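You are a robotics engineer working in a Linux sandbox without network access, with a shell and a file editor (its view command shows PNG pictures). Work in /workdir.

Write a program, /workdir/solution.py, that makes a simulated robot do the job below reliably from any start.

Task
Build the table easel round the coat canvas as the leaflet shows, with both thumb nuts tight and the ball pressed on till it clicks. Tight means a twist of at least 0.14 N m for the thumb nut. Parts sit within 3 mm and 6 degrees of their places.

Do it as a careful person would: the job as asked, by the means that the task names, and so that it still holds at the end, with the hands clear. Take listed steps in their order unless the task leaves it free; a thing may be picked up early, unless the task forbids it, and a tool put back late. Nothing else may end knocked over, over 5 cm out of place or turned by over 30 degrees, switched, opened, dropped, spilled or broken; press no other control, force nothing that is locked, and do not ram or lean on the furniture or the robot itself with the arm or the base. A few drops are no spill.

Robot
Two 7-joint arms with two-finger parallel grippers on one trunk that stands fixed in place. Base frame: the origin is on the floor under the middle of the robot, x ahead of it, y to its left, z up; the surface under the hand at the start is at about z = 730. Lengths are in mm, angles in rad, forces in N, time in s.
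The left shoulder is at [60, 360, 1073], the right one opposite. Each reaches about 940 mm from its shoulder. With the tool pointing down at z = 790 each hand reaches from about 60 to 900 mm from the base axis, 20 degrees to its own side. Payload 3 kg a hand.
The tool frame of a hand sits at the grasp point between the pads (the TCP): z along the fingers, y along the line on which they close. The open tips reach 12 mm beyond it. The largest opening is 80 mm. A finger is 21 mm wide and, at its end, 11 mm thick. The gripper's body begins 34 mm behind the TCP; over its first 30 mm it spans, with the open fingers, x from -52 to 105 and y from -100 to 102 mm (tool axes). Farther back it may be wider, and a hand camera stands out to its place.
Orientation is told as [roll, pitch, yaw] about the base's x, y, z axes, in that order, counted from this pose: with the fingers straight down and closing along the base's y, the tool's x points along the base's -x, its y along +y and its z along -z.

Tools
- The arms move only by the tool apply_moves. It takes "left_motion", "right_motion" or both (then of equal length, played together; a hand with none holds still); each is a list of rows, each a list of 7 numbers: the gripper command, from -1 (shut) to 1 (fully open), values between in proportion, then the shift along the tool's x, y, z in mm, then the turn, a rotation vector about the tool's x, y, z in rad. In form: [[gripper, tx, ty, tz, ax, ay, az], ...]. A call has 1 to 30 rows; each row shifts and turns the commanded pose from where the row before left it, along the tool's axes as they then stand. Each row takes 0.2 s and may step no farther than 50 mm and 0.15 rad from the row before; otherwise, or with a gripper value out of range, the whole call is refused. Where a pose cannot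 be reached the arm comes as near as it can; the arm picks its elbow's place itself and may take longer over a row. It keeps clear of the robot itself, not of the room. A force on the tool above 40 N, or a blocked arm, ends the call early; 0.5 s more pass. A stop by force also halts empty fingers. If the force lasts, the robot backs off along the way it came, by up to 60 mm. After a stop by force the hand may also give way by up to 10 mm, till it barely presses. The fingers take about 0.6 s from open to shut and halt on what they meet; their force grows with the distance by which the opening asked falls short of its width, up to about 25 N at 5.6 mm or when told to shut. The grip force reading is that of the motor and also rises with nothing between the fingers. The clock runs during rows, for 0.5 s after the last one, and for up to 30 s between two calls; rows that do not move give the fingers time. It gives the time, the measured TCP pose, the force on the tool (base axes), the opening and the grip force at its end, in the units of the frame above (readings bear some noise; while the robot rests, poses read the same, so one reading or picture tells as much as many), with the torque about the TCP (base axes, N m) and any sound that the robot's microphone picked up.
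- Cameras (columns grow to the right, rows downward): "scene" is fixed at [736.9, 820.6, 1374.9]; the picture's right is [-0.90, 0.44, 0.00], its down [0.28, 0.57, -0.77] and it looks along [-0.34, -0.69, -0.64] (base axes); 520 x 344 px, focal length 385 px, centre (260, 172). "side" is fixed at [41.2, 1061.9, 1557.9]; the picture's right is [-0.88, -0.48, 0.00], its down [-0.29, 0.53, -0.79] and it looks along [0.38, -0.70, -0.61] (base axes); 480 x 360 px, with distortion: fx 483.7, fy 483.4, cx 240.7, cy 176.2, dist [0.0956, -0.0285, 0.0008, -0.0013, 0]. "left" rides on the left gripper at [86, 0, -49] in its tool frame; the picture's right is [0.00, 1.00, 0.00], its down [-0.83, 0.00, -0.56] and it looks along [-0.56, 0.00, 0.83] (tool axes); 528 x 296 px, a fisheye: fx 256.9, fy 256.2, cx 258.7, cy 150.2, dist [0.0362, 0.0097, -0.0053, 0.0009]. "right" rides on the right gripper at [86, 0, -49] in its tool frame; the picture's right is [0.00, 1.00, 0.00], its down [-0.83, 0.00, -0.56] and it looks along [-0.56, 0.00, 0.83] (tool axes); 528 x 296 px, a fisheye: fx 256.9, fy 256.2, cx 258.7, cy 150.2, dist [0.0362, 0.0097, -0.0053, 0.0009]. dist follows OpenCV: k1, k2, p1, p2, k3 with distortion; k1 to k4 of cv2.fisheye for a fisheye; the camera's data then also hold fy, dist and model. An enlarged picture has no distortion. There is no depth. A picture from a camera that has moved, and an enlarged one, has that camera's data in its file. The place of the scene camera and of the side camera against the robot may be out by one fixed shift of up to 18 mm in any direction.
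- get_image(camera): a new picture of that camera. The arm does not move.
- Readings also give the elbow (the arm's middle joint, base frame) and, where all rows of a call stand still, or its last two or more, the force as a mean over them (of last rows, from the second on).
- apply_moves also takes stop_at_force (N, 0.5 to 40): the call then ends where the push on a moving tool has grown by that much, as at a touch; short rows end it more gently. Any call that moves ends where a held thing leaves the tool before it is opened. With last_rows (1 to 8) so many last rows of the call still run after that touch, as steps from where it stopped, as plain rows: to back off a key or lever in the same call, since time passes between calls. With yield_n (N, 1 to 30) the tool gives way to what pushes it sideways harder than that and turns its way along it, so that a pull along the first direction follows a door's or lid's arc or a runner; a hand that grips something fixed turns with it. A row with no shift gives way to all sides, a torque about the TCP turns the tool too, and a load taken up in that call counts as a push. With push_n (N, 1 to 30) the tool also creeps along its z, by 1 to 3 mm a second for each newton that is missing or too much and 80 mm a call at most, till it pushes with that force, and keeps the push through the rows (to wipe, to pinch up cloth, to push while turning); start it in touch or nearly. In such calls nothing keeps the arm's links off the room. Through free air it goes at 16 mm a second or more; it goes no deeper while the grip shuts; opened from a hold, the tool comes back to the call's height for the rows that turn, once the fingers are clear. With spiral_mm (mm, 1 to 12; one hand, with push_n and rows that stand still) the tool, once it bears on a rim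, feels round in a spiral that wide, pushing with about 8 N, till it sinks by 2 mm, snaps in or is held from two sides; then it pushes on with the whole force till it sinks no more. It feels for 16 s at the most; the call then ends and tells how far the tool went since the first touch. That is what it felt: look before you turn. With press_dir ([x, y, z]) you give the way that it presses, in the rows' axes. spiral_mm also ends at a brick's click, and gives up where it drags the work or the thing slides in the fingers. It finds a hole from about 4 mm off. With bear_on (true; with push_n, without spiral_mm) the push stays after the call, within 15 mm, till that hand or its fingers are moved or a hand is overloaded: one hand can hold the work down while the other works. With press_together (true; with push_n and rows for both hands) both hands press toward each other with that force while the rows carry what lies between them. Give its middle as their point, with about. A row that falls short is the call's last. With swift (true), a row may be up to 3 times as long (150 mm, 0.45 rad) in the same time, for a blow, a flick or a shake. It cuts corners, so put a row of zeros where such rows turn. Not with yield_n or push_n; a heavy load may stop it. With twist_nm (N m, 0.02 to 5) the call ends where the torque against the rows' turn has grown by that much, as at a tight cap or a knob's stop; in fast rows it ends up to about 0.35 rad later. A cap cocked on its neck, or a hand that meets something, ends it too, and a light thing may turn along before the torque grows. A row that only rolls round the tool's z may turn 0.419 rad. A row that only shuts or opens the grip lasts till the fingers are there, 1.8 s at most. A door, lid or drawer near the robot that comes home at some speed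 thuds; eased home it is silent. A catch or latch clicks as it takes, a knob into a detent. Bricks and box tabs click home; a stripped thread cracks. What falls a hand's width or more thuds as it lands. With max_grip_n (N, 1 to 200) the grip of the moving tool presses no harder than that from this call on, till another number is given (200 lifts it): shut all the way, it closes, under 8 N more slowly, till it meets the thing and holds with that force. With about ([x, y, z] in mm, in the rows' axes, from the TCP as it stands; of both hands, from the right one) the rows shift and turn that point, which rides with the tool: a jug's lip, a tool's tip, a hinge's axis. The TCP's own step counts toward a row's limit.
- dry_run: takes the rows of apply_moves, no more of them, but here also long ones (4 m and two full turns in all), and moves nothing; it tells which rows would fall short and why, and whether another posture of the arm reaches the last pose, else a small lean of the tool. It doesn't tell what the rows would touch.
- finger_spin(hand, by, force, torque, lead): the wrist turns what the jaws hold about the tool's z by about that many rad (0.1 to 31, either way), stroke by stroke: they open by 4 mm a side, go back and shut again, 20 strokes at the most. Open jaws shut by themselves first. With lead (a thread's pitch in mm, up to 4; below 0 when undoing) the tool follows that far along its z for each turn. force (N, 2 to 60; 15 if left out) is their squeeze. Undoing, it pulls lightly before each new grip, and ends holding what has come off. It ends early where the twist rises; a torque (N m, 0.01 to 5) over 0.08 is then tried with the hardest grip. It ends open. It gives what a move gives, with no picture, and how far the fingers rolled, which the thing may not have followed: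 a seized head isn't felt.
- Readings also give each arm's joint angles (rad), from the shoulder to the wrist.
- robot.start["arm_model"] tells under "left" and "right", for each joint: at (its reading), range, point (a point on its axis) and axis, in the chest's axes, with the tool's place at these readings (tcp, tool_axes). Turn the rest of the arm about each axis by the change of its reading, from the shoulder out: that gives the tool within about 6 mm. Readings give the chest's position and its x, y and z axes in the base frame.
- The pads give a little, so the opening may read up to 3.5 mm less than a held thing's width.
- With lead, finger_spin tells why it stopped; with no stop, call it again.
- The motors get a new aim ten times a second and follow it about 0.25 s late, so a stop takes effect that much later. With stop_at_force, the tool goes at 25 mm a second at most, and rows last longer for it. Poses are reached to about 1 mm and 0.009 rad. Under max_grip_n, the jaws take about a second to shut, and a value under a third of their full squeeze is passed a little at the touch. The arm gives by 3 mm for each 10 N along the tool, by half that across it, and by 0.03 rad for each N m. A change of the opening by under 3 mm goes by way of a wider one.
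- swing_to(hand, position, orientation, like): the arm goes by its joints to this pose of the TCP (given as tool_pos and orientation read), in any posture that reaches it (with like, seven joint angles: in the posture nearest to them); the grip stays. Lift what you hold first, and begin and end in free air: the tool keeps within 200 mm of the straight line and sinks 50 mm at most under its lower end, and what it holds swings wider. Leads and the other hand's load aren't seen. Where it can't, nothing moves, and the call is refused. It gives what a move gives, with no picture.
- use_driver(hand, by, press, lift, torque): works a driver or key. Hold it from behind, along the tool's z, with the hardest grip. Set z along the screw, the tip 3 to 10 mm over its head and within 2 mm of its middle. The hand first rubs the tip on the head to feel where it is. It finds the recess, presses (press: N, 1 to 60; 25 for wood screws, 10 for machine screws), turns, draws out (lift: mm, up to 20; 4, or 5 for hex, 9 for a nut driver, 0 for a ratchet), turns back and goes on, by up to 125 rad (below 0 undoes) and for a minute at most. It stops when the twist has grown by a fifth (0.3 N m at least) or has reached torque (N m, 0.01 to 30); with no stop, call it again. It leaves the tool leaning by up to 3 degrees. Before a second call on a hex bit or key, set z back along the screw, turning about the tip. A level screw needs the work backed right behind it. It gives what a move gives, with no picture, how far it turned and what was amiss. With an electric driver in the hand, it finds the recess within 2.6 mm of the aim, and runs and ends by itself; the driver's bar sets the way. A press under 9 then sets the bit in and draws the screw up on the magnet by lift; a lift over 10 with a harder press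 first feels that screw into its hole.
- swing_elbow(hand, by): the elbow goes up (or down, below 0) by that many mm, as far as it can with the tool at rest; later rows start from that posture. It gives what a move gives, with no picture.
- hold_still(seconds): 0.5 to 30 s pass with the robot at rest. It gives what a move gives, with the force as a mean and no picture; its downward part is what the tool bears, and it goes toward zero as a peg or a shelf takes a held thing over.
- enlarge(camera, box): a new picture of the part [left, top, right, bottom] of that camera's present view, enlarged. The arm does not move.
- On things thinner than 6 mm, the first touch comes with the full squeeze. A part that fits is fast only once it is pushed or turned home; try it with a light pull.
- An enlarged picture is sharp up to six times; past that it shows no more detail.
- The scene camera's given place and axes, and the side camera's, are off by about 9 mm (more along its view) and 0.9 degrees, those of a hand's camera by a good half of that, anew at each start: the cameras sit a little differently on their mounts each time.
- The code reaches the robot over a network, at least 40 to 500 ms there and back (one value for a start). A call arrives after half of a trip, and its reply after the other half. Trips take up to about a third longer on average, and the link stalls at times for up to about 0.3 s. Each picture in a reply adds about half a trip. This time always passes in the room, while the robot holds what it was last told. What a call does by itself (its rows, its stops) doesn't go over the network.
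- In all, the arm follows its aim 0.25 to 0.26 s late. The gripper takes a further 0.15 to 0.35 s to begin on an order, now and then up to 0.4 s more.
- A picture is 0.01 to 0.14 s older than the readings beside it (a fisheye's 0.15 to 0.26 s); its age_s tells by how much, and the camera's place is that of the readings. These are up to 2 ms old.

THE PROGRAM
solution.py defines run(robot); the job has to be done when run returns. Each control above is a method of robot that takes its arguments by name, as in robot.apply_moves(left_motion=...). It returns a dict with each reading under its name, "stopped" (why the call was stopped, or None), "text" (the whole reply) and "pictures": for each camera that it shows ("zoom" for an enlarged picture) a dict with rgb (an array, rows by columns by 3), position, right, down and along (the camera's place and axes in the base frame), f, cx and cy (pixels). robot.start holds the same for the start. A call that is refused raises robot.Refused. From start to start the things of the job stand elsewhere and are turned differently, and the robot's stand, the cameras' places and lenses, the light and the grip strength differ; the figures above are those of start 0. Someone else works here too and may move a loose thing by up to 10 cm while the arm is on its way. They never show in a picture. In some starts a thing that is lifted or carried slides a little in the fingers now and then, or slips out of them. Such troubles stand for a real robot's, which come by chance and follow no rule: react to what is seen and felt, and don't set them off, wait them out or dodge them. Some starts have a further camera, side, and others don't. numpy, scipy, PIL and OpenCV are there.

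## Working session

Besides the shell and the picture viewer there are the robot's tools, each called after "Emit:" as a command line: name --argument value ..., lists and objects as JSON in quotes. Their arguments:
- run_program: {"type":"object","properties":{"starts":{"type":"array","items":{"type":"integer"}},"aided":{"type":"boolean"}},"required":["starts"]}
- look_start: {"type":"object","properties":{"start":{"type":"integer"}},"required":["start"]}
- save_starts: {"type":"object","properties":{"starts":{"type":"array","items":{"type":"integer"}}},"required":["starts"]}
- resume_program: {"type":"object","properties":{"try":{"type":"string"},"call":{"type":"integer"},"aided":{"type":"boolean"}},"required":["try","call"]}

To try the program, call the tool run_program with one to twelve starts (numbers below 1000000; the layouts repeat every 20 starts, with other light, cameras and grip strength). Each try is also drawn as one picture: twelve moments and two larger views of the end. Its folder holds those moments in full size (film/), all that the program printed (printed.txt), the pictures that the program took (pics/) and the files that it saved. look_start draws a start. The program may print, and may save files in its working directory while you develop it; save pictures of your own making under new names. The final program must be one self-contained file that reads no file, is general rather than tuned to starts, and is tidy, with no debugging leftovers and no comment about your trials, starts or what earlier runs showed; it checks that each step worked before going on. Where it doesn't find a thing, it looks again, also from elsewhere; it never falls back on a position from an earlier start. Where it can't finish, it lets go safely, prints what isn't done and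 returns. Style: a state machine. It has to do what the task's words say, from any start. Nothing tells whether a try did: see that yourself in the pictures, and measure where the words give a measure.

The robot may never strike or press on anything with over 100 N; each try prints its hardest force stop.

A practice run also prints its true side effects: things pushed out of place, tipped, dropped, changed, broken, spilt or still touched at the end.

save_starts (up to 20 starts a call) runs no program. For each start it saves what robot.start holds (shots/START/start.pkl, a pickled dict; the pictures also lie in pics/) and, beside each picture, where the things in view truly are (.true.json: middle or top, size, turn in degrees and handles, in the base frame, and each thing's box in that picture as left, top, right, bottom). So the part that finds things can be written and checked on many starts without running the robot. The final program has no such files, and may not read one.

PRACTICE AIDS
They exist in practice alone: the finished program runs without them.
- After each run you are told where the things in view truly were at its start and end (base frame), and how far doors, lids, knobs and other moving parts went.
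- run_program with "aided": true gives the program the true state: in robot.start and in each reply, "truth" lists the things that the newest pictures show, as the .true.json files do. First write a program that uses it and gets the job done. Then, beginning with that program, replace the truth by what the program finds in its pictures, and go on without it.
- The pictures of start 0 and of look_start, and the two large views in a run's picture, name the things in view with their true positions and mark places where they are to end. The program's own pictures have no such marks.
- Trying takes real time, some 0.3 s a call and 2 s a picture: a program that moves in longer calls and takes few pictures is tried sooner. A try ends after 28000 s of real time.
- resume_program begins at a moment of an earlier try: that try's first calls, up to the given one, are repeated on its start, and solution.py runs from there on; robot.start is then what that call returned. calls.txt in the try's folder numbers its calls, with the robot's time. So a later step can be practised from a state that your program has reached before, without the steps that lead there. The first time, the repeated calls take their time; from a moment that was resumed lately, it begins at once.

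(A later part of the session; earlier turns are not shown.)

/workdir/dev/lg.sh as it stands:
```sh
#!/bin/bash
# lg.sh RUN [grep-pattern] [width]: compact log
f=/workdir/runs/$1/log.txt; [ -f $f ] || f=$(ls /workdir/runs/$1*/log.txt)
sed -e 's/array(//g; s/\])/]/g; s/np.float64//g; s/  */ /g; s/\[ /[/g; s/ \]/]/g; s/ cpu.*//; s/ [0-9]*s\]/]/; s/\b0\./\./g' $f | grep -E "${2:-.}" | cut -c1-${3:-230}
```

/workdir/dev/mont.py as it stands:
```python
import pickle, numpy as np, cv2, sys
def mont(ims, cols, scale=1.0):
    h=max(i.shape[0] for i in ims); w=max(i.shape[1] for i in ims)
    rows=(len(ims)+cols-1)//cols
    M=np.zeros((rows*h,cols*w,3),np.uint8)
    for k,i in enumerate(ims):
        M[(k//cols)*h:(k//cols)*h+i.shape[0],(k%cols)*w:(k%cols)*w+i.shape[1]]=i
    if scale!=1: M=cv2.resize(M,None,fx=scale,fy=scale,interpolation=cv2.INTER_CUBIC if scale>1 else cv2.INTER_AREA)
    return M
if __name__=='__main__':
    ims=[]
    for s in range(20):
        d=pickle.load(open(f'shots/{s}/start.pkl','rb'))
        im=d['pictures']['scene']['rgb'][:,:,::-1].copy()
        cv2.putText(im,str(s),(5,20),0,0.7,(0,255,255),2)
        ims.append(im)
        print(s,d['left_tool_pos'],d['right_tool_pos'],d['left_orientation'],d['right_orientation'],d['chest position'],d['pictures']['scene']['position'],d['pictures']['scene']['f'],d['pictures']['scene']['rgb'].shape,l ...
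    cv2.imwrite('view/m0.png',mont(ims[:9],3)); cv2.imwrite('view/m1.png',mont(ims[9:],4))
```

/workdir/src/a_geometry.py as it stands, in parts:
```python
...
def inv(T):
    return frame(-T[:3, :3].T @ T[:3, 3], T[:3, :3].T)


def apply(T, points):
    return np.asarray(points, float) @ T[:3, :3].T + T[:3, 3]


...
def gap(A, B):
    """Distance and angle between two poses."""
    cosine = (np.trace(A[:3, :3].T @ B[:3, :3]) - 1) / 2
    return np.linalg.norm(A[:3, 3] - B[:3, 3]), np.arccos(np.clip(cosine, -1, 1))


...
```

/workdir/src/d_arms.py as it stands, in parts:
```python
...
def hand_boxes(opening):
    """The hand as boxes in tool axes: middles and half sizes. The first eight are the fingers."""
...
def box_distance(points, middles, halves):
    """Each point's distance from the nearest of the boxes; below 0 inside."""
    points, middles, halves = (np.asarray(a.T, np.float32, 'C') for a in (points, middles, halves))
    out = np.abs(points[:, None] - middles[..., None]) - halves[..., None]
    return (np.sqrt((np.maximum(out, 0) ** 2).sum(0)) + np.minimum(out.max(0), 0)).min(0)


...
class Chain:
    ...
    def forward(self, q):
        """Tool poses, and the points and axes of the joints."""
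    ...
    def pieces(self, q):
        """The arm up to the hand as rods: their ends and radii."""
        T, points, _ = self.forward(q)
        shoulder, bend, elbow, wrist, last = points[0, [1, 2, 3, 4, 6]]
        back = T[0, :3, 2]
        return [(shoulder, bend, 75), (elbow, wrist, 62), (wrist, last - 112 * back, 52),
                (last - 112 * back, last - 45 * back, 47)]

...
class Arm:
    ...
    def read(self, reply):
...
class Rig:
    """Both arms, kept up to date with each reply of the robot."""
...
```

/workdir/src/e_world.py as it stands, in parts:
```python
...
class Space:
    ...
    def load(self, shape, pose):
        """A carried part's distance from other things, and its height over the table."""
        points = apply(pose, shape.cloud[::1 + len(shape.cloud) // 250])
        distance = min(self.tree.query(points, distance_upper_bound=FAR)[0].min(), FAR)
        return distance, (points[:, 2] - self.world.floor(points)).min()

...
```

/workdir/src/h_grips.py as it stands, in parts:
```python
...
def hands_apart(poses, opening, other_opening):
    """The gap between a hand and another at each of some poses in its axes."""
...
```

```bash
cd /workdir && cat > dev/t_meet.py <<'EOF'
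exec(open('/workdir/dev/lib.py').read())
import re,ast
def val(l,k): 
    m=re.search(k+r': (\[[^\]]*\]|[-\d.]+)',l); return np.array(ast.literal_eval(m.group(1))) if m else None
def segdist(a,b,c,d):
    p=np.linspace(a,b,25); q=np.linspace(c,d,25); return np.linalg.norm(p[:,None]-q,axis=2).min()
def hd(T,o,pieces):
    m,h=hand_boxes(round(o)); out=[]
    for sel in (slice(0,8),slice(8,10),slice(10,None)):
        out.append([box_distance(apply(inv(T),np.linspace(a,b,20)),m[sel],h[sel]).min()-r for a,b,r in pieces[1:]])
    return np.array(out)
acc=[]
for f in sorted(glob.glob('runs/0*/replies.txt')):
    run=f.split('/')[1]; s=int(run.split('start')[1])
    import types
    rig=Rig(types.SimpleNamespace(start=pickle.load(open(f'/workdir/shots/{s%20}/start.pkl','rb')))); L,R=rig.arms
    for l in open(f):
        ql,qr=val(l,'left_joint angles'),val(l,'right_joint angles')
        if ql is None or qr is None: continue
        Tl,Tr=L.chain.forward(ql)[0][0],R.chain.forward(qr)[0][0]
        if gap(Tl,Tr)[0]>420: continue
        pl,pr=L.chain.pieces(ql),R.chain.pieces(qr)
        A=hd(Tl,float(val(l,'left_opening')),pr); B=hd(Tr,float(val(l,'right_opening')),pl)
        D=min(segdist(a,b_,c,d)-r-s for c,d,s in pr for a,b_,r in pl)
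        ha=hands_apart((inv(Tl)@Tr)[None],float(val(l,'left_opening')),float(val(l,'right_opening')))[0]
        rec=(run,*l.split()[:2],A.astype(int).tolist(),B.astype(int).tolist(),round(D),round(ha))
        if 'would meet' in l: print(*rec)
        else: acc.append((min(A.min(),B.min(),D),rec))
print()
last=None
for m,rec in sorted(acc,key=lambda x:x[0])[:140]:
    if (rec[0],round(m/3))!=last: print(round(m),*rec)
    last=(rec[0],round(m/3))
EOF
python3 dev/t_meet.py | head -70
```

```text
031_start11 563 apply_moves [[347, 327, 270], [256, 222, 176], [262, 260, 201]] [[125, 137, 154], [67, 87, 145], [126, 136, 153]] 169 79
031_start11 666 apply_moves [[402, 398, 337], [298, 286, 227], [307, 311, 249]] [[88, 85, 93], [104, 89, 94], [101, 106, 118]] 168 114
031_start11 757 apply_moves [[356, 346, 288], [269, 262, 213], [262, 245, 186]] [[116, 133, 156], [55, 87, 152], [115, 126, 152]] 156 96
031_start11 775 apply_moves [[348, 328, 271], [255, 222, 175], [265, 263, 204]] [[127, 139, 154], [71, 89, 145], [128, 138, 154]] 173 81
031_start13 318 apply_moves [[94, 104, 138], [72, 82, 141], [66, 76, 134]] [[294, 305, 251], [192, 202, 160], [203, 218, 176]] 98 82
031_start13 324 apply_moves [[94, 104, 138], [72, 82, 141], [66, 76, 134]] [[294, 305, 251], [192, 202, 160], [203, 218, 176]] 98 82
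031_start13 341 apply_moves [[61, 71, 120], [38, 48, 121], [36, 46, 121]] [[292, 310, 262], [171, 215, 188], [204, 213, 158]] 79 51
031_start13 363 apply_moves [[124, 136, 188], [85, 112, 195], [124, 139, 208]] [[355, 365, 317], [234, 246, 218], [309, 321, 293]] 135 120
031_start13 688 apply_moves [[148, 158, 167], [103, 121, 153], [119, 127, 137]] [[339, 311, 256], [234, 192, 145], [305, 274, 225]] 143 89
031_start18 110 apply_moves [[316, 325, 266], [256, 254, 202], [264, 268, 209]] [[112, 117, 101], [85, 87, 96], [112, 122, 141]] 158 89
031_start18 116 apply_moves [[316, 325, 266], [256, 254, 202], [264, 268, 210]] [[112, 117, 101], [85, 87, 96], [112, 122, 141]] 158 90
031_start18 122 apply_moves [[316, 325, 266], [256, 254, 202], [264, 268, 210]] [[112, 117, 101], [85, 87, 96], [112, 122, 141]] 158 90
031_start18 191 apply_moves [[323, 331, 271], [267, 259, 207], [271, 273, 214]] [[115, 121, 108], [88, 93, 103], [112, 122, 146]] 159 94
031_start18 197 apply_moves [[322, 330, 270], [266, 258, 206], [270, 272, 213]] [[115, 121, 108], [87, 92, 103], [112, 122, 146]] 158 93

24 031_start14 160 swing_to [[327, 317, 263], [297, 279, 235], [287, 271, 221]] [[116, 175, 191], [23, 145, 180], [102, 159, 185]] 61 125
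29 031_start14 155 swing_to [[206, 198, 160], [177, 168, 139], [163, 165, 133]] [[211, 234, 218], [97, 151, 175], [149, 173, 168]] 29 102
32 031_start13 462 apply_moves [[242, 248, 191], [135, 141, 90], [192, 188, 129]] [[126, 91, 67], [97, 56, 47], [83, 46, 32]] 68 35
32 030_start15 130 swing_to [[313, 296, 237], [255, 232, 178], [260, 225, 174]] [[75, 106, 137], [32, 72, 139], [100, 123, 160]] 104 62
33 031_start13 463 hold_still [[244, 250, 193], [137, 143, 92], [194, 190, 131]] [[125, 90, 66], [97, 57, 47], [83, 45, 32]] 69 36
33 026_start4 405 swing_to [[238, 247, 195], [145, 149, 107], [205, 202, 143]] [[119, 97, 71], [86, 38, 33], [88, 86, 70]] 114 39
35 026_start4 406 hold_still [[239, 247, 196], [146, 149, 109], [206, 203, 144]] [[120, 98, 72], [88, 40, 35], [89, 87, 71]] 115 41
36 026_start0 206 swing_to [[278, 288, 242], [172, 183, 152], [189, 198, 144]] [[70, 66, 57], [49, 36, 42], [46, 56, 87]] 55 44
37 031_start11 497 swing_to [[299, 281, 222], [213, 175, 128], [282, 258, 204]] [[102, 131, 143], [36, 109, 138], [72, 93, 126]] 88 60
37 026_start0 207 hold_still [[279, 289, 243], [173, 184, 153], [190, 199, 146]] [[71, 66, 58], [49, 36, 43], [47, 57, 88]] 56 45
37 031_start11 498 hold_still [[300, 282, 223], [214, 176, 129], [283, 259, 205]] [[102, 131, 143], [36, 109, 138], [72, 93, 126]] 89 61
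38 029_start0 104 swing_to [[280, 290, 243], [174, 184, 153], [190, 200, 146]] [[71, 66, 58], [49, 37, 43], [47, 57, 88]] 56 45
38 031_start13 335 apply_moves [[62, 72, 120], [39, 49, 121], [38, 48, 122]] [[292, 310, 263], [172, 215, 189], [205, 214, 159]] 80 51
38 030_start5 152 swing_to [[303, 298, 237], [249, 246, 187], [283, 270, 210]] [[73, 91, 117], [38, 72, 136], [106, 146, 177]] 127 64
38 029_start0 112 swing_to [[281, 291, 245], [175, 186, 155], [191, 201, 147]] [[71, 67, 60], [50, 38, 44], [47, 57, 90]] 57 47
38 031_start13 336 hold_still [[62, 72, 121], [39, 49, 121], [38, 48, 123]] [[293, 311, 263], [172, 216, 189], [205, 214, 159]] 81 52
39 030_start5 153 hold_still [[303, 299, 237], [249, 246, 188], [284, 270, 211]] [[73, 91, 117], [38, 72, 136], [105, 146, 177]] 128 65
39 031_start18 138 swing_to [[278, 288, 246], [186, 196, 193], [232, 242, 202]] [[126, 137, 120], [103, 119, 129], [88, 118, 145]] 39 104
39 031_start11 704 swing_to [[229, 239, 193], [133, 143, 121], [185, 191, 136]] [[146, 105, 74], [109, 48, 39], [121, 95, 72]] 125 38
43 024_start0 294 hold_still [[267, 248, 191], [167, 142, 95], [204, 191, 133]] [[102, 84, 64], [57, 55, 47], [105, 59, 42]] 85 40
44 031_start13 333 apply_moves [[68, 78, 124], [45, 55, 127], [43, 53, 125]] [[296, 315, 261], [180, 224, 187], [203, 215, 159]] 87 58
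44 031_start14 185 swing_to [[313, 305, 244], [262, 256, 198], [292, 274, 215]] [[79, 104, 129], [44, 79, 140], [124, 146, 178]] 125 74
44 031_start13 375 hold_still [[79, 89, 156], [44, 60, 149], [92, 102, 172]] [[361, 371, 319], [249, 258, 211], [275, 285, 241]] 131 106
45 030_start1 187 swing_to [[225, 235, 186], [109, 119, 99], [172, 178, 124]] [[161, 113, 83], [139, 80, 61], [126, 66, 45]] 89 38
46 031_start11 408 swing_to [[324, 304, 245], [246, 204, 155], [313, 283, 230]] [[105, 129, 161], [45, 100, 160], [86, 102, 150]] 112 90
46 031_start13 468 swing_to [[321, 314, 255], [254, 233, 182], [322, 311, 257]] [[114, 145, 173], [46, 96, 165], [116, 141, 176]] 137 103
47 031_start13 469 hold_still [[320, 313, 255], [254, 233, 182], [322, 310, 257]] [[114, 146, 173], [46, 97, 165], [117, 141, 176]] 137 103
48 026_start0 300 swing_to [[371, 367, 310], [267, 267, 218], [351, 353, 299]] [[105, 169, 198], [48, 155, 201], [72, 141, 203]] 87 136
50 031_start13 401 apply_moves [[93, 103, 125], [62, 72, 116], [54, 64, 104]] [[244, 254, 206], [133, 143, 119], [164, 174, 141]] 50 49
52 031_start11 277 swing_to [[151, 128, 103], [100, 62, 51], [133, 125, 108]] [[257, 267, 227], [149, 160, 151], [194, 204, 168]] 89 54
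52 031_start18 136 hold_still [[282, 292, 245], [179, 196, 169], [222, 232, 185]] [[90, 81, 64], [62, 51, 58], [90, 99, 108]] 74 60
52 031_start13 330 apply_moves [[76, 86, 129], [53, 63, 132], [51, 61, 128]] [[297, 311, 256], [188, 223, 179], [202, 212, 160]] 94 65
52 031_start18 135 swing_to [[283, 293, 246], [180, 197, 170], [222, 232, 186]] [[90, 81, 64], [62, 52, 58], [90, 100, 109]] 74 60
53 031_start11 444 swing_to [[220, 228, 175], [159, 164, 123], [197, 190, 133]] [[137, 127, 88], [105, 73, 53], [106, 111, 86]] 140 41
54 026_start4 362 swing_to [[417, 402, 345], [335, 308, 255], [417, 396, 342]] [[116, 150, 205], [53, 119, 197], [129, 185, 252]] 123 153
55 031_start11 445 hold_still [[221, 229, 176], [160, 165, 124], [198, 191, 133]] [[137, 128, 88], [106, 74, 54], [107, 111, 86]] 140 42
55 031_start13 206 swing_to [[151, 161, 232], [55, 78, 171], [91, 101, 177]] [[319, 256, 234], [207, 135, 132], [257, 197, 165]] 55 132
55 031_start14 154 swing_to [[270, 266, 229], [237, 235, 208], [228, 224, 189]] [[195, 232, 232], [79, 165, 199], [152, 190, 202]] 55 144
55 026_start0 486 hold_still [[283, 277, 216], [232, 229, 170], [264, 248, 188]] [[112, 124, 126], [54, 75, 123], [124, 136, 156]] 139 60
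56 026_start4 302 hold_still [[249, 259, 231], [131, 141, 135], [165, 175, 135]] [[179, 134, 117], [155, 103, 97], [139, 88, 81]] 56 42
56 026_start0 484 apply_moves [[280, 274, 213], [229, 226, 167], [262, 245, 185]] [[114, 126, 125], [55, 75, 121], [125, 137, 154]] 140 58
56 024_start0 315 hold_still [[355, 346, 286], [261, 242, 188], [336, 328, 271]] [[101, 128, 173], [56, 118, 183], [82, 110, 175]] 107 111
56 026_start4 200 swing_to [[314, 324, 276], [194, 204, 168], [232, 242, 189]] [[157, 80, 83], [133, 56, 61], [143, 76, 81]] 110 61
56 026_start0 482 apply_moves [[277, 269, 208], [225, 220, 161], [259, 240, 181]] [[114, 126, 124], [56, 75, 118], [124, 136, 151]] 139 54
56 031_start13 407 apply_moves [[91, 101, 126], [66, 76, 120], [56, 66, 109]] [[255, 264, 216], [144, 154, 127], [174, 184, 149]] 57 57
56 026_start0 483 apply_moves [[277, 269, 208], [225, 221, 162], [259, 241, 181]] [[114, 126, 124], [56, 75, 118], [124, 136, 151]] 139 54
57 030_start3 154 swing_to [[312, 295, 236], [260, 243, 185], [274, 236, 186]] [[124, 167, 170], [56, 141, 176], [116, 157, 183]] 100 67
57 031_start13 372 apply_moves [[92, 102, 167], [56, 75, 165], [103, 114, 185]] [[364, 374, 323], [246, 256, 212], [286, 296, 257]] 134 100
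57 030_start10 178 swing_to [[302, 293, 233], [246, 237, 176], [277, 246, 194]] [[91, 121, 137], [56, 98, 151], [134, 162, 187]] 131 62
57 026_start0 517 swing_to [[176, 117, 85], [135, 67, 57], [160, 101, 75]] [[215, 228, 187], [94, 111, 109], [178, 187, 139]] 125 53
57 030_start3 155 hold_still [[313, 296, 237], [260, 244, 186], [275, 237, 186]] [[124, 167, 171], [57, 141, 177], [116, 157, 183]] 101 68
57 030_start10 179 hold_still [[302, 293, 232], [246, 237, 176], [277, 246, 194]] [[92, 121, 137], [57, 98, 151], [134, 163, 187]] 131 63
57 024_start0 314 apply_moves [[357, 347, 287], [263, 244, 190], [338, 330, 272]] [[102, 129, 174], [57, 119, 185], [83, 112, 177]] 108 113
57 031_start13 396 apply_moves [[91, 101, 129], [68, 78, 126], [57, 67, 116]] [[265, 275, 227], [153, 163, 135], [185, 195, 159]] 61 63
57 030_start5 106 swing_to [[320, 310, 250], [274, 264, 210], [261, 231, 176]] [[108, 147, 160], [57, 123, 171], [112, 145, 180]] 112 91
```

```bash
cd /workdir && cat > dev/t_meet2.py <<'EOF'
exec(open('/workdir/dev/lib.py').read())
import re,ast,types
def val(l,k): 
    m=re.search(k+r': (\[[^\]]*\]|[-\d.]+)',l); return np.array(ast.literal_eval(m.group(1))) if m else None
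data=[]
for f in sorted(glob.glob('runs/0*/replies.txt')):
    run=f.split('/')[1]; s=int(run.split('start')[1])
    rig=Rig(types.SimpleNamespace(start=pickle.load(open(f'/workdir/shots/{s%20}/start.pkl','rb')))); L,R=rig.arms
    for l in open(f):
        ql,qr=val(l,'left_joint angles'),val(l,'right_joint angles')
        if ql is None or qr is None or l.split()[1]=='hold_still': continue
        (Tl,),(Pl,),_=L.chain.forward(ql); (Tr,),(Pr,),_=R.chain.forward(qr)
        if gap(Tl,Tr)[0]>520: continue
        mover=int('right' in l.split('clock')[0])
        data.append(dict(run=run,n=l.split()[0],tool=l.split()[1],mover=mover,T=(Tl,Tr),P=(Pl,Pr),blocked='would meet' in l,o=(float(val(l,'left_opening')),float(val(l,'right_opening')))))
pickle.dump(data,open('/tmp/meet.pkl','wb'))
for d in data:
    if d['blocked']:
        m=d['mover']; T=d['T'][m]; P=d['P'][1-m]
        print(d['run'],d['n'],m,d['o'],'elbow,wrist,j7,tcp of other in mover:',[apply(inv(T),p).astype(int).tolist() for p in (P[3],P[4],P[6],d['T'][1-m][:3,3])])
print(L.chain.points, L.chain.tool)
EOF
python3 dev/t_meet2.py
```

```text
031_start11 563 1 (21.6, 22.5) elbow,wrist,j7,tcp of other in mover: [[164, 407, -52], [-134, 168, 35], [-167, 63, 120], [-127, 8, 193]]
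031_start11 666 1 (59.8, 22.5) elbow,wrist,j7,tcp of other in mover: [[-306, 328, 128], [-135, -23, 95], [-44, -71, 188], [0, -44, 273]]
031_start11 757 1 (21.7, 22.5) elbow,wrist,j7,tcp of other in mover: [[165, 376, -38], [-149, 150, 23], [-174, 53, 119], [-131, 9, 197]]
031_start11 775 1 (21.7, 22.5) elbow,wrist,j7,tcp of other in mover: [[162, 414, -47], [-132, 170, 38], [-166, 64, 121], [-128, 8, 194]]
031_start13 318 0 (60.3, 11.4) elbow,wrist,j7,tcp of other in mover: [[-264, 239, -365], [-166, 73, -22], [-151, 38, 110], [-81, 32, 181]]
031_start13 324 0 (60.3, 11.4) elbow,wrist,j7,tcp of other in mover: [[-264, 239, -365], [-166, 73, -22], [-151, 38, 110], [-81, 32, 181]]
031_start13 341 0 (60.3, 11.4) elbow,wrist,j7,tcp of other in mover: [[-276, 233, -361], [-132, 73, -32], [-138, 58, 104], [-81, 31, 181]]
031_start13 363 0 (60.3, 11.4) elbow,wrist,j7,tcp of other in mover: [[-126, 316, -295], [-169, 134, 50], [-155, 95, 182], [-85, 69, 248]]
031_start13 688 0 (36.5, 60.0) elbow,wrist,j7,tcp of other in mover: [[-67, -468, -135], [-208, -110, -56], [-213, -41, 63], [-188, -51, 159]]
031_start18 110 1 (13.0, 80.0) elbow,wrist,j7,tcp of other in mover: [[-471, -157, -232], [-166, -135, 13], [-88, -105, 123], [-69, -30, 186]]
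031_start18 116 1 (13.0, 80.0) elbow,wrist,j7,tcp of other in mover: [[-471, -157, -233], [-167, -135, 13], [-88, -105, 123], [-70, -29, 187]]
031_start18 122 1 (13.0, 80.0) elbow,wrist,j7,tcp of other in mover: [[-471, -157, -233], [-167, -135, 13], [-88, -105, 123], [-70, -29, 187]]
031_start18 191 1 (13.3, 80.0) elbow,wrist,j7,tcp of other in mover: [[-467, -98, -242], [-171, -132, 12], [-98, -103, 127], [-79, -28, 190]]
031_start18 197 1 (13.3, 80.0) elbow,wrist,j7,tcp of other in mover: [[-467, -98, -243], [-171, -132, 11], [-97, -104, 126], [-79, -29, 189]]
[[  59.86  360.12 1072.9 ]
 [  59.86  360.12 1072.9 ]
 [  18.15  364.31 1386.1 ]
 [  98.06  347.14 1397.  ]
 [ 466.69  270.39 1285.3 ]
 [ 466.69  270.39 1285.3 ]
 [ 552.9   252.72 1178.3 ]] [[  -1.     -0.      0.    552.9 ]
 [  -0.      1.      0.    252.72]
 [  -0.      0.     -1.   1078.3 ]
 [   0.      0.      0.      1.  ]]
```

```bash
cd /workdir && cat > dev/t_meet3.py <<'EOF'
exec(open('/workdir/dev/lib.py').read())
data=pickle.load(open('/tmp/meet.pkl','rb'))
def rod(d,m):
    P=d['P'][m]; T=d['T'][m]
    return np.vstack([np.linspace(P[3],P[4],20),np.linspace(P[4],P[6],8),np.linspace(P[6],T[:3,3],8)])
rows=[]
for d in data:
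    if d['tool']=='swing_to' or d['blocked']:
        m=d['mover']; T=d['T'][m]; P=d['P'][1-m]
        q=apply(inv(T),rod(d,1-m)[:28]); dist=np.linalg.norm(q-(0,0,-30),axis=1)
        rows.append((dist.min(),d['blocked'],d['run'],d['n'],m,d['o'],[apply(inv(T),p).astype(int).tolist() for p in (P[3],P[4],P[6],d['T'][1-m][:3,3])]))
for r in sorted(rows)[:60]: print(round(r[0]),'BLOCKED' if r[1] else '       ',*r[2:])
EOF
python3 dev/t_meet3.py
```

```text
130         030_start1 187 1 (34.3, 79.7) [[-559, 198, -198], [-233, 64, -25], [-116, 12, 26], [-68, 2, 113]]
133         024_start0 293 1 (50.5, 60.4) [[-145, 553, 24], [-134, 163, -23], [-108, 41, 35], [-78, 2, 122]]
136         031_start11 411 1 (50.1, 22.5) [[-403, 383, -60], [-214, 38, -42], [-118, -26, 32], [-53, -9, 106]]
143         031_start11 704 1 (21.7, 22.5) [[-587, -46, -15], [-201, -120, -19], [-90, -76, 50], [-64, -11, 121]]
144         031_start11 450 1 (50.1, 22.5) [[-246, 467, 17], [-163, 85, 53], [-64, 0, 98], [29, 0, 133]]
146         026_start4 405 1 (50.1, 22.5) [[-502, 105, -151], [-180, -96, -51], [-90, -79, 52], [-72, -19, 130]]
148         031_start11 444 1 (50.1, 22.5) [[-520, 90, -160], [-199, -97, -32], [-91, -82, 52], [-47, -13, 109]]
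148         031_start13 573 0 (36.5, 21.7) [[342, 311, -261], [188, 82, 17], [84, 24, 89], [-12, 3, 80]]
148         026_start0 206 1 (13.0, 80.0) [[-353, -249, -95], [-142, 75, -30], [-83, 70, 94], [-68, 7, 170]]
149         029_start0 104 1 (13.3, 80.0) [[-352, -250, -95], [-143, 74, -28], [-84, 69, 96], [-69, 6, 171]]
149         026_start0 517 0 (20.3, 22.2) [[-531, 287, 214], [-211, 154, 28], [-105, 68, 50], [-68, 7, 120]]
150         029_start0 112 1 (13.3, 80.0) [[-353, -249, -92], [-143, 75, -28], [-84, 71, 96], [-69, 9, 173]]
152 BLOCKED 031_start13 341 0 (60.3, 11.4) [[-276, 233, -361], [-132, 73, -32], [-138, 58, 104], [-81, 31, 181]]
155         030_start1 107 1 (55.4, 79.7) [[-577, -138, -204], [-251, -42, -8], [-133, 4, 47], [-81, 0, 133]]
156         031_start13 244 1 (60.4, 22.5) [[271, 380, -322], [178, 102, -61], [130, 34, 49], [47, 26, 104]]
161         031_start13 179 0 (23.8, 80.0) [[-158, -435, 332], [-141, -87, 150], [-42, 5, 125], [55, 20, 140]]
161         031_start13 516 1 (25.3, 22.4) [[-452, 350, 13], [-219, 37, -28], [-130, -17, 62], [-95, -3, 155]]
163         031_start13 576 0 (36.5, 21.7) [[270, -396, -256], [59, -217, 21], [12, -107, 91], [1, -8, 81]]
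163         030_start1 112 1 (55.4, 79.7) [[-556, 280, -141], [-251, 91, 16], [-137, 22, 54], [-81, 4, 135]]
164         031_start11 274 0 (22.9, 59.6) [[-482, -292, -306], [-184, -164, -83], [-89, -131, 11], [-79, -75, 93]]
165         031_start11 503 1 (24.9, 22.5) [[-403, 385, 5], [-214, 42, -30], [-134, -19, 63], [-98, -6, 156]]
166         026_start0 520 0 (20.3, 22.2) [[-496, -345, 187], [-262, -77, 20], [-145, -8, 47], [-75, 0, 118]]
167         026_start4 408 1 (50.1, 22.5) [[-113, 431, -183], [-192, 69, -54], [-145, -1, 54], [-81, 7, 131]]
170         031_start18 135 1 (13.0, 80.0) [[-434, -129, -83], [-148, 125, 4], [-67, 81, 108], [-58, 4, 172]]
171         031_start13 657 0 (36.5, 60.2) [[-613, 59, 21], [-237, 154, -40], [-121, 108, 19], [-91, 45, 90]]
173         031_start11 232 1 (10.9, 80.0) [[-187, 23, -361], [-170, -11, 28], [-207, -8, 162], [-166, -3, 253]]
175         026_start4 341 0 (22.6, 11.6) [[58, -611, 6], [-22, -232, 69], [4, -103, 111], [-41, -21, 146]]
175         031_start13 577 0 (36.5, 21.7) [[-442, -219, -252], [-238, -30, 24], [-123, 4, 93], [-24, 5, 82]]
178         031_start13 106 1 (12.7, 80.0) [[-490, -245, -171], [-161, -138, 14], [-74, -85, 108], [-66, -8, 171]]
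178         031_start13 109 1 (12.7, 80.0) [[-332, 418, -88], [-165, 92, 51], [-89, 5, 128], [-2, 1, 177]]
180 BLOCKED 031_start13 318 0 (60.3, 11.4) [[-264, 239, -365], [-166, 73, -22], [-151, 38, 110], [-81, 32, 181]]
180 BLOCKED 031_start13 324 0 (60.3, 11.4) [[-264, 239, -365], [-166, 73, -22], [-151, 38, 110], [-81, 32, 181]]
181         031_start11 277 0 (22.9, 59.6) [[-479, -292, -257], [-181, -164, -35], [-87, -130, 59], [-76, -74, 142]]
181         030_start2 222 1 (25.1, 80.0) [[-439, 381, -16], [-237, 45, -15], [-149, -17, 71], [-100, 0, 156]]
182         031_start11 657 1 (59.8, 22.5) [[-620, -24, 44], [-245, -112, -31], [-141, -77, 53], [-124, -32, 141]]
182         031_start13 388 0 (60.3, 11.4) [[-361, 241, -321], [-169, 80, -19], [-143, 35, 108], [-68, 29, 174]]
182         031_start13 350 0 (60.3, 11.4) [[-301, 188, -346], [-190, 29, -4], [-127, 5, 116], [-36, 3, 158]]
182         031_start13 316 0 (60.3, 11.4) [[-303, 260, -340], [-170, 78, -18], [-144, 34, 109], [-69, 29, 176]]
183         029_start0 108 1 (13.3, 80.0) [[73, 123, 101], [-215, -87, 262], [-265, -24, 375], [-257, 61, 424]]
183         026_start0 210 1 (13.0, 80.0) [[75, 122, 102], [-215, -89, 260], [-265, -26, 373], [-257, 59, 423]]
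183         031_start13 650 0 (36.5, 60.2) [[65, -512, -22], [-164, -194, -46], [-159, -73, 21], [-105, -26, 91]]
184         031_start13 465 1 (50.0, 22.4) [[-452, 260, -38], [-218, -53, -55], [-131, -109, 36], [-97, -95, 129]]
184         030_start1 149 1 (59.6, 79.7) [[-203, -38, -133], [-56, -225, 179], [25, -268, 282], [20, -313, 371]]
185         031_start13 348 0 (60.3, 11.4) [[-296, 193, -349], [-193, 29, -8], [-134, 3, 114], [-44, 2, 158]]
186 BLOCKED 031_start11 666 1 (59.8, 22.5) [[-306, 328, 128], [-135, -23, 95], [-44, -71, 188], [0, -44, 273]]
187         031_start11 664 1 (59.8, 22.5) [[-309, 326, 127], [-134, -23, 96], [-42, -69, 189], [2, -42, 274]]
187         031_start11 238 1 (10.9, 80.0) [[-421, 437, -168], [-188, 170, 0], [-146, 58, 70], [-67, 24, 121]]
188         026_start0 476 1 (9.5, 39.5) [[91, 333, -293], [-114, 192, 10], [-97, 90, 102], [-43, 7, 116]]
188         031_start13 386 0 (60.3, 11.4) [[-411, 254, -274], [-179, 84, -7], [-138, 28, 112], [-57, 24, 171]]
188         031_start11 768 1 (21.7, 22.5) [[-295, 398, 40], [-192, 19, 50], [-107, -69, 115], [-38, -71, 186]]
188         031_start11 556 1 (21.6, 22.5) [[-289, 397, 35], [-193, 16, 46], [-110, -71, 112], [-41, -73, 185]]
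188         031_start13 314 0 (60.3, 11.4) [[-357, 285, -296], [-180, 84, -9], [-139, 29, 111], [-59, 25, 170]]
189         031_start11 497 1 (24.9, 22.5) [[8, 334, -221], [-193, 51, -39], [-167, -5, 84], [-101, 0, 159]]
190         030_start1 184 1 (34.3, 79.7) [[-581, 8, -191], [-257, 2, 30], [-138, -3, 100], [-103, 1, 193]]
190         031_start14 114 1 (13.2, 80.2) [[-398, 339, -69], [-179, 46, 74], [-78, -14, 147], [13, 4, 182]]
191         031_start11 662 1 (59.8, 22.5) [[-410, 241, 136], [-143, -41, 91], [-40, -63, 181], [-4, -27, 267]]
191         024_start0 296 1 (50.5, 60.4) [[-217, 503, 16], [-208, 113, -32], [-182, -8, 27], [-152, -47, 114]]
192         031_start11 762 1 (21.7, 22.5) [[-295, 392, 42], [-192, 13, 53], [-108, -75, 118], [-39, -77, 191]]
193         031_start11 701 1 (21.7, 22.5) [[-424, 390, -25], [-224, 52, -6], [-151, -15, 89], [-118, -4, 183]]
194         026_start4 203 1 (11.1, 80.1) [[-410, -387, -101], [-203, -72, 6], [-142, 1, 107], [-115, -6, 203]]
```

```bash
cd /workdir && cat > dev/t_meet3.py <<'EOF'
exec(open('/workdir/dev/lib.py').read())
data=pickle.load(open('/tmp/meet.pkl','rb'))
def rod(d,m):
    P=d['P'][m]; T=d['T'][m]
    return [np.linspace(P[3],P[4],20),np.linspace(P[4],P[6],8),np.linspace(P[6],T[:3,3],8)]
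rows=[]
for d in data:
    tt=gap(*d['T'])[0]
    if tt>203 and (d['tool']=='swing_to' or d['blocked']):
        m=d['mover']; out=[]
        for a in (m,1-m):
            T=d['T'][a]; P=d['P'][1-a]
            for box in ([(-52,105),(-100,102),(-112,12)],[(-32,32),(-100,102),(-112,-34)],[(0,0),(0,0),(-112,0)]):
                b=np.array([box],float)
                out.append([int(box_distance(apply(inv(T),r),b.mean(2),(b[...,1]-b[...,0])/2).min()) for r in rod(d,1-a)])
        rr=[int(np.linalg.norm(a[:,None]-b,axis=2).min()) for a in rod(d,m)[:2] for b in rod(d,1-m)[:2]]
        rows.append((min(min(out[1]),min(out[4])),d['blocked'],d['run'],d['n'],int(tt),out,rr))
for r in sorted(rows)[:48]: print(round(r[0]),'BLOCKED' if r[1] else '       ',*r[2:])
EOF
python3 dev/t_meet3.py
```

```text
84         031_start11 768 203 [[145, 115, 117], [181, 164, 167], [199, 169, 172], [242, 123, 32], [286, 154, 84], [366, 246, 171]] [322, 323, 245, 237]
87         031_start11 556 203 [[145, 115, 116], [180, 163, 166], [199, 169, 173], [241, 120, 30], [288, 155, 87], [366, 246, 173]] [320, 321, 243, 236]
90         031_start11 762 210 [[146, 119, 120], [182, 167, 170], [200, 173, 177], [249, 127, 35], [294, 160, 90], [372, 251, 176]] [326, 328, 246, 241]
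91         031_start11 279 204 [[213, 109, 109], [238, 153, 153], [321, 201, 196], [229, 152, 82], [238, 164, 91], [324, 266, 196]] [373, 330, 361, 267]
96         026_start0 349 225 [[116, 136, 151], [134, 163, 196], [205, 192, 202], [293, 155, 88], [300, 162, 96], [399, 261, 202]] [329, 344, 218, 221]
97         026_start0 350 225 [[115, 136, 151], [133, 163, 196], [204, 192, 202], [294, 156, 88], [301, 163, 97], [400, 262, 202]] [329, 344, 218, 221]
101         026_start0 415 223 [[170, 122, 123], [196, 169, 172], [245, 182, 182], [253, 155, 83], [256, 167, 101], [346, 250, 181]] [322, 322, 269, 251]
102         031_start11 747 224 [[207, 144, 144], [234, 189, 189], [270, 194, 194], [241, 132, 55], [286, 170, 102], [345, 255, 194]] [335, 334, 296, 259]
102         031_start14 160 204 [[90, 162, 154], [102, 191, 203], [195, 239, 204], [347, 231, 150], [367, 251, 181], [402, 284, 204]] [262, 366, 198, 271]
106         031_start11 552 223 [[244, 153, 153], [277, 200, 200], [313, 212, 210], [258, 169, 98], [258, 174, 106], [349, 277, 210]] [375, 354, 348, 279]
107         031_start11 408 222 [[92, 130, 162], [107, 152, 207], [198, 196, 211], [302, 164, 98], [314, 176, 108], [412, 275, 211]] [311, 353, 206, 224]
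107         031_start11 764 223 [[246, 154, 154], [280, 201, 201], [313, 212, 210], [258, 168, 98], [258, 174, 107], [350, 278, 210]] [376, 354, 350, 280]
108         031_start13 468 231 [[98, 118, 169], [108, 148, 217], [212, 217, 225], [309, 191, 122], [317, 194, 122], [421, 299, 225]] [352, 384, 228, 259]
111         030_start2 225 225 [[109, 125, 167], [133, 161, 217], [212, 201, 211], [315, 179, 98], [326, 190, 111], [428, 290, 211]] [355, 384, 246, 254]
112         031_start11 237 218 [[170, 168, 174], [208, 208, 223], [246, 220, 214], [280, 182, 100], [291, 191, 112], [390, 296, 214]] [340, 340, 291, 286]
112         031_start11 767 226 [[204, 135, 135], [241, 185, 185], [294, 213, 212], [275, 186, 112], [278, 186, 112], [373, 285, 212]] [382, 373, 337, 287]
113         031_start11 763 228 [[203, 137, 137], [241, 186, 186], [294, 214, 213], [276, 187, 113], [280, 187, 113], [374, 285, 213]] [382, 374, 337, 287]
114         026_start0 418 228 [[162, 163, 171], [182, 197, 216], [234, 217, 219], [303, 173, 110], [319, 181, 114], [423, 285, 219]] [346, 376, 246, 253]
115         030_start1 149 486 [[85, 209, 318], [115, 248, 358], [183, 293, 390], [580, 449, 365], [581, 451, 370], [585, 456, 379]] [286, 499, 192, 363]
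115         031_start11 278 246 [[202, 163, 164], [239, 209, 210], [292, 206, 206], [300, 194, 98], [311, 209, 115], [380, 292, 204]] [403, 387, 357, 296]
115         031_start11 555 228 [[204, 136, 136], [240, 185, 185], [295, 216, 215], [274, 187, 115], [279, 187, 115], [374, 286, 215]] [380, 373, 337, 288]
116         026_start4 362 314 [[111, 137, 222], [116, 171, 267], [212, 229, 280], [398, 264, 179], [398, 264, 179], [498, 363, 278]] [324, 426, 224, 288]
117 BLOCKED 031_start11 757 237 [[96, 109, 163], [117, 139, 209], [210, 204, 218], [289, 176, 104], [355, 246, 177], [405, 282, 218]] [297, 336, 240, 245]
119         026_start0 300 280 [[100, 178, 209], [119, 207, 256], [189, 236, 265], [334, 230, 160], [339, 231, 162], [437, 332, 265]] [292, 362, 189, 265]
119         030_start2 194 210 [[225, 128, 110], [239, 148, 145], [334, 241, 210], [222, 161, 107], [232, 162, 119], [336, 267, 210]] [351, 336, 335, 269]
122         031_start11 241 236 [[166, 166, 187], [209, 209, 236], [240, 223, 225], [301, 195, 111], [312, 203, 122], [411, 309, 225]] [357, 357, 296, 293]
123         031_start18 141 241 [[112, 138, 172], [123, 165, 217], [223, 230, 233], [307, 252, 175], [324, 272, 195], [393, 319, 233]] [199, 306, 232, 288]
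124         031_start11 447 224 [[139, 143, 180], [166, 182, 228], [252, 235, 224], [320, 196, 111], [331, 210, 124], [433, 307, 224]] [344, 388, 291, 294]
124         031_start11 755 248 [[101, 116, 173], [124, 148, 219], [215, 212, 227], [299, 186, 113], [365, 256, 186], [416, 292, 227]] [306, 346, 247, 254]
126         024_start0 302 238 [[120, 160, 182], [138, 187, 227], [215, 217, 229], [307, 184, 116], [319, 193, 126], [416, 295, 229]] [319, 357, 216, 243]
126         031_start13 205 232 [[154, 154, 191], [198, 198, 241], [248, 235, 231], [300, 201, 106], [316, 208, 126], [422, 314, 231]] [370, 370, 305, 302]
129         026_start4 203 234 [[151, 126, 131], [175, 167, 179], [215, 177, 178], [275, 163, 69], [288, 204, 129], [304, 244, 174]] [233, 233, 236, 235]
129         031_start13 466 227 [[156, 159, 160], [174, 185, 199], [243, 219, 217], [289, 156, 112], [300, 170, 129], [398, 265, 217]] [340, 353, 246, 244]
129 BLOCKED 031_start11 563 231 [[104, 106, 157], [129, 139, 204], [217, 205, 215], [275, 143, 82], [340, 208, 155], [402, 281, 215]] [310, 340, 252, 253]
131         026_start4 200 230 [[169, 118, 118], [195, 165, 167], [250, 175, 175], [277, 164, 69], [298, 211, 131], [313, 239, 171]] [276, 276, 273, 246]
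131         031_start13 278 321 [[83, 143, 222], [131, 224, 279], [226, 270, 306], [417, 282, 197], [417, 282, 200], [521, 384, 306]] [308, 454, 226, 325]
131 BLOCKED 031_start13 688 252 [[149, 156, 169], [168, 176, 206], [235, 222, 226], [308, 171, 116], [322, 184, 131], [396, 267, 226]] [332, 338, 239, 239]
133         031_start13 654 239 [[185, 175, 186], [213, 212, 230], [286, 246, 237], [307, 203, 133], [311, 203, 133], [414, 304, 237]] [386, 389, 317, 302]
133 BLOCKED 031_start11 775 233 [[106, 108, 158], [133, 141, 205], [219, 206, 216], [275, 143, 81], [338, 207, 153], [403, 282, 216]] [315, 342, 255, 256]
134         030_start1 115 256 [[221, 179, 179], [261, 227, 227], [320, 237, 237], [300, 209, 134], [300, 209, 134], [384, 306, 237]] [412, 390, 373, 309]
135         030_start1 184 219 [[206, 123, 123], [234, 171, 171], [259, 170, 170], [282, 194, 116], [292, 209, 135], [318, 236, 167]] [317, 315, 288, 243]
136         031_start11 701 218 [[172, 125, 125], [194, 169, 171], [230, 176, 176], [276, 185, 116], [289, 201, 136], [347, 236, 174]] [314, 314, 249, 235]
137         031_start11 758 237 [[279, 148, 85], [343, 211, 158], [407, 287, 221], [110, 112, 163], [137, 146, 210], [223, 211, 221]] [319, 259, 347, 260]
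139         026_start4 285 227 [[259, 155, 69], [285, 209, 139], [302, 248, 182], [162, 134, 136], [188, 177, 183], [231, 184, 184]] [245, 253, 245, 246]
139         031_start13 519 217 [[181, 110, 110], [202, 154, 154], [239, 193, 193], [277, 175, 119], [291, 193, 139], [359, 244, 193]] [323, 323, 252, 240]
140         031_start11 660 267 [[133, 128, 162], [178, 176, 210], [216, 196, 201], [317, 197, 99], [364, 234, 140], [397, 284, 195]] [352, 352, 273, 272]
140         031_start11 778 252 [[177, 173, 181], [203, 208, 227], [249, 228, 231], [281, 159, 87], [336, 205, 140], [413, 293, 231]] [354, 364, 278, 276]
141         031_start11 232 303 [[119, 119, 216], [141, 152, 263], [171, 173, 263], [380, 283, 209], [396, 300, 229], [432, 329, 260]] [219, 310, 175, 214]
```

```bash
cd /workdir && dev/lg.sh 031_start13 "TROUBLE|caught|fed|pressed|stroke|confirm|locate|route|pushed|reach|== .*(FIND|INSERT|SCREW|PUSH)" 210 | tail -n +8 | head -150
```

```text
[130] locate [-.1 -.06 .73 .22 .35 -1.25] .88 534
[130] == left_upright FIND
[146] route direct .2 z [-.02 -.98 -.17] x [-.14 .17 -.98] 24 0
[164] == left_upright INSERT
[166] fed 14.68 1 [.19 -.23 .] aside [. . .] F [-.34 -.3 -1.16]
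[167] fed 2.9 1 [-.15 -.06 .] aside [.13 -.16 .] F [.04 -.4 .41]
[168] caught -.03 1 [-.27 -.04 .] aside [.13 -.16 .] F [-.07 -.5 .5]
[172] confirm [-. 2.41 1.7 1.51 -.22 -.22]
[178] locate [-.37 .07 -.56 -.29 1.63 .03] .89 561
[178] == right_peg FIND
[196] route direct 1.94 z [.21 .47 -.86] x [-.98 .16 -.15] 22.7 2
[217] == right_peg INSERT
[219] fed 15.37 1 [-.51 1. .] aside [. . .] F [-.84 -1.34 2.13]
[220] fed 9.18 1 [-.61 .69 .] aside [-.35 .7 .] F [1.68 -.9 .28]
[224] confirm [-.46 -1.03 9.75 -.36 -1.2 -.48]
[230] locate [-.11 -.03 9.43 .85 -3.78 .11] .89 186
[230] == right_peg PUSH
[231] reach left .42 [-2.68 1.55 54.64 -39. -145.55 -10.45] [.79 .26 -.55]
[238] pushed True [1.06 -.52 7.39 .06 -.01 -.08] [-.3 .3 .] False
[251] locate [-.07 .1 8.09 2.1 -3.26 .18] .9 216
[251] == right_peg PUSH
[252] reach left .43 [-2.68 1.55 54.64 -161.14 43.18 43.18] [.81 .25 -.53]
[259] pushed False [1.43 -.3 -1.69 .08 -.08 -.01] [-1.9 -.3 .2] False
[277] locate [-.02 -.04 -.48 1.33 -1.36 -.09] .92 160
[277] == left_peg FIND
[298] route direct .26 z [.77 -.14 -.62] x [.63 .22 .74] 22.7 0
[318] TROUBLE the left arm did not get there: it fell short
[318] route direct 1.46 z [.77 -.14 -.62] x [.63 .22 .74] 22.7 0
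[324] TROUBLE the left arm did not get there: it fell short
[324] route direct 1.78 z [.78 .12 -.62] x [.63 -.22 .74] 22.7 0
[341] TROUBLE the left arm did not get there: it fell short
[341] route direct 2.64 z [.79 -.36 -.49] x [.6 .61 .52] 22.7 1
[363] TROUBLE the left arm did not get there: it fell short
[363] route direct 2.66 z [.77 -.14 -.62] x [.63 .22 .74] 22.7 0
[419] == left_peg INSERT
[421] fed 15.55 1 [-.25 .08 .] aside [. . .] F [.31 .6 -.05]
[422] fed 4.29 1 [-.29 -.38 .] aside [-.18 .05 .] F [-.2 .3 -.64]
[423] caught .12 1 [-.4 -.2 .] aside [-.18 .05 .] F [-.08 -.8 .5]
[427] confirm [-.51 -.56 -.08 -.4 .13 .14]
[433] locate [-.09 -.05 -.21 .82 -1.54 -.01] .91 168
[433] == ledge FIND
[451] route direct .77 z [-.14 . -.99] x [-.01 1. .] 61 0
[477] == ledge INSERT
[480] fed 92.35 1 [-.09 -.49 .] aside [. . .] F [.89 .1 -.58]
[482] fed 92.79 1 [.55 -.41 .] aside [. . .] F [.67 -1.6 -1.22]
[483] fed 53.67 1 [.88 .52 .] aside [. . .] F [.28 -1.5 -.56]
[487] confirm [.65 .22 53.85 -.28 -.14 .22]
[493] locate [.27 -.19 .08 .02 -2.77 -.] .89 1022
[493] == head_rail FIND
[510] route direct .0 z [-.14 . -.99] x [-. 1. .] 36 0
[527] == head_rail INSERT
[529] fed 24.5 1 [-.02 .85 .] aside [. . .] F [.88 -.7 .22]
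[531] fed 24.08 1 [.29 .52 .] aside [. . .] F [-.62 -. -.59]
[532] fed 3.85 1 [-.56 .81 .] aside [. . .] F [-.49 -.1 -1.58]
[533] caught .02 1 [.17 .83 .] aside [. . .] F [.06 -.6 .31]
[537] confirm [.04 .68 -.01 .38 -.08 -.35]
[543] locate [.08 .38 -.23 .18 -.36 -.26] .91 562
[543] == right_thumb_nut FIND
[563] route direct 1.34 z [.51 .85 .1] x [-.05 .15 -.99] 33.4 0
[583] == right_thumb_nut INSERT
[585] fed 6.33 1 [.15 -.34 .] aside [. . .] F [.06 .8 -.4]
[586] pressed ((6.320344306810739), [.05, -.24, .]) [.23 .2 1.24]
[590] confirm [-1.24 -.75 3.47 -.1 .75 .03]
[592] == right_thumb_nut SCREW
[592] stroke plan right 1.83 13 [-.14 . -.99] [-.14 . -.99] [.36 .64 .07 1.43 .02 1.2 -3.25]
[603] stroke None (.56, 3.14) F [.4 -.2 -.4] [.4 -.3 .] M [-.02 -.03 .01] [.02 -.01 .] 22.1
[607] stroke None (.53, 3.14) F [-.1 .5 .4] [1. -1. 1.] M [. -.02 -.01] [-.04 .02 .01] 22.5
[611] stroke None (.8, 3.14) F [.2 -.1 .3] [.5 -1.3 -.3] M [.01 .03 .01] [.02 . .01] 22.1
[615] stroke None (.75, 3.14) F [-.4 . .4] [-.5 .5 -.6] M [. -.03 -.04] [-.09 .01 .04] 22.8
[619] stroke None (.76, 3.14) F [.2 -.4 -.1] [.6 .4 .5] M [-.01 .04 -.01] [.02 -.03 .03] 22.5
[623] stroke None (.64, 3.14) F [-1.5 .1 -.5] [-.1 -.3 .2] M [-.01 .04 .] [-.08 .02 -.02] 22.4
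[627] stroke None (.39, 3.14) F [-.2 .2 -.1] [-.3 -.8 -.3] M [.04 .06 .01] [-.04 .04 .02] 22.6
[631] stroke None (1.16, 3.14) F [-.2 . .6] [. .5 .1] M [-.03 . .] [-.04 -.07 .02] 22.6
[635] stroke None (.63, 3.14) F [-.3 -.3 .4] [.1 -.5 .] M [. -.01 .02] [-.08 . -.02] 22.6
[639] stroke None (.95, 3.14) F [-.8 .4 1.1] [.8 -.2 -.1] M [.03 -.02 -.03] [-.03 .05 .04] 22.4
[643] stroke None (.63, 3.14) F [-1.1 -.3 -.2] [-.6 .9 -.1] M [-.03 .03 .] [-.01 . .] 22.4
[660] locate [-.07 -.06 .75 -.17 . -.1] .89 252
[660] == right_thumb_nut SCREW
[660] stroke plan right 1.82 13 [-.15 -. -.99] [-.15 -. -.99] [.41 .65 .01 1.42 .06 1.21 -2.75]
[668] stroke None (.27, 3.14) F [. -1.4 -.3] [-.3 1.3 .1] M [.01 . .03] [.05 .01 -.01] 22.3
[672] stroke stopped in row 20 (right hand): the torque grew by the amount asked; the commanded pose is now the measured one (.2, 2.36) F [-.2 .4 .3] [1. .8 .1] M [.04 -.01 .] [.03 .03 .04] 22.7
[676] stroke stopped in row 16 (right hand): the torque grew by the amount asked; the commanded pose is now the measured one (.56, .44) F [1. .6 -.3] [.1 .7 .7] M [-.02 .01 .03] [. -.01 .1] 21.8
[688] TROUBLE the left arm did not get there: it fell short
```

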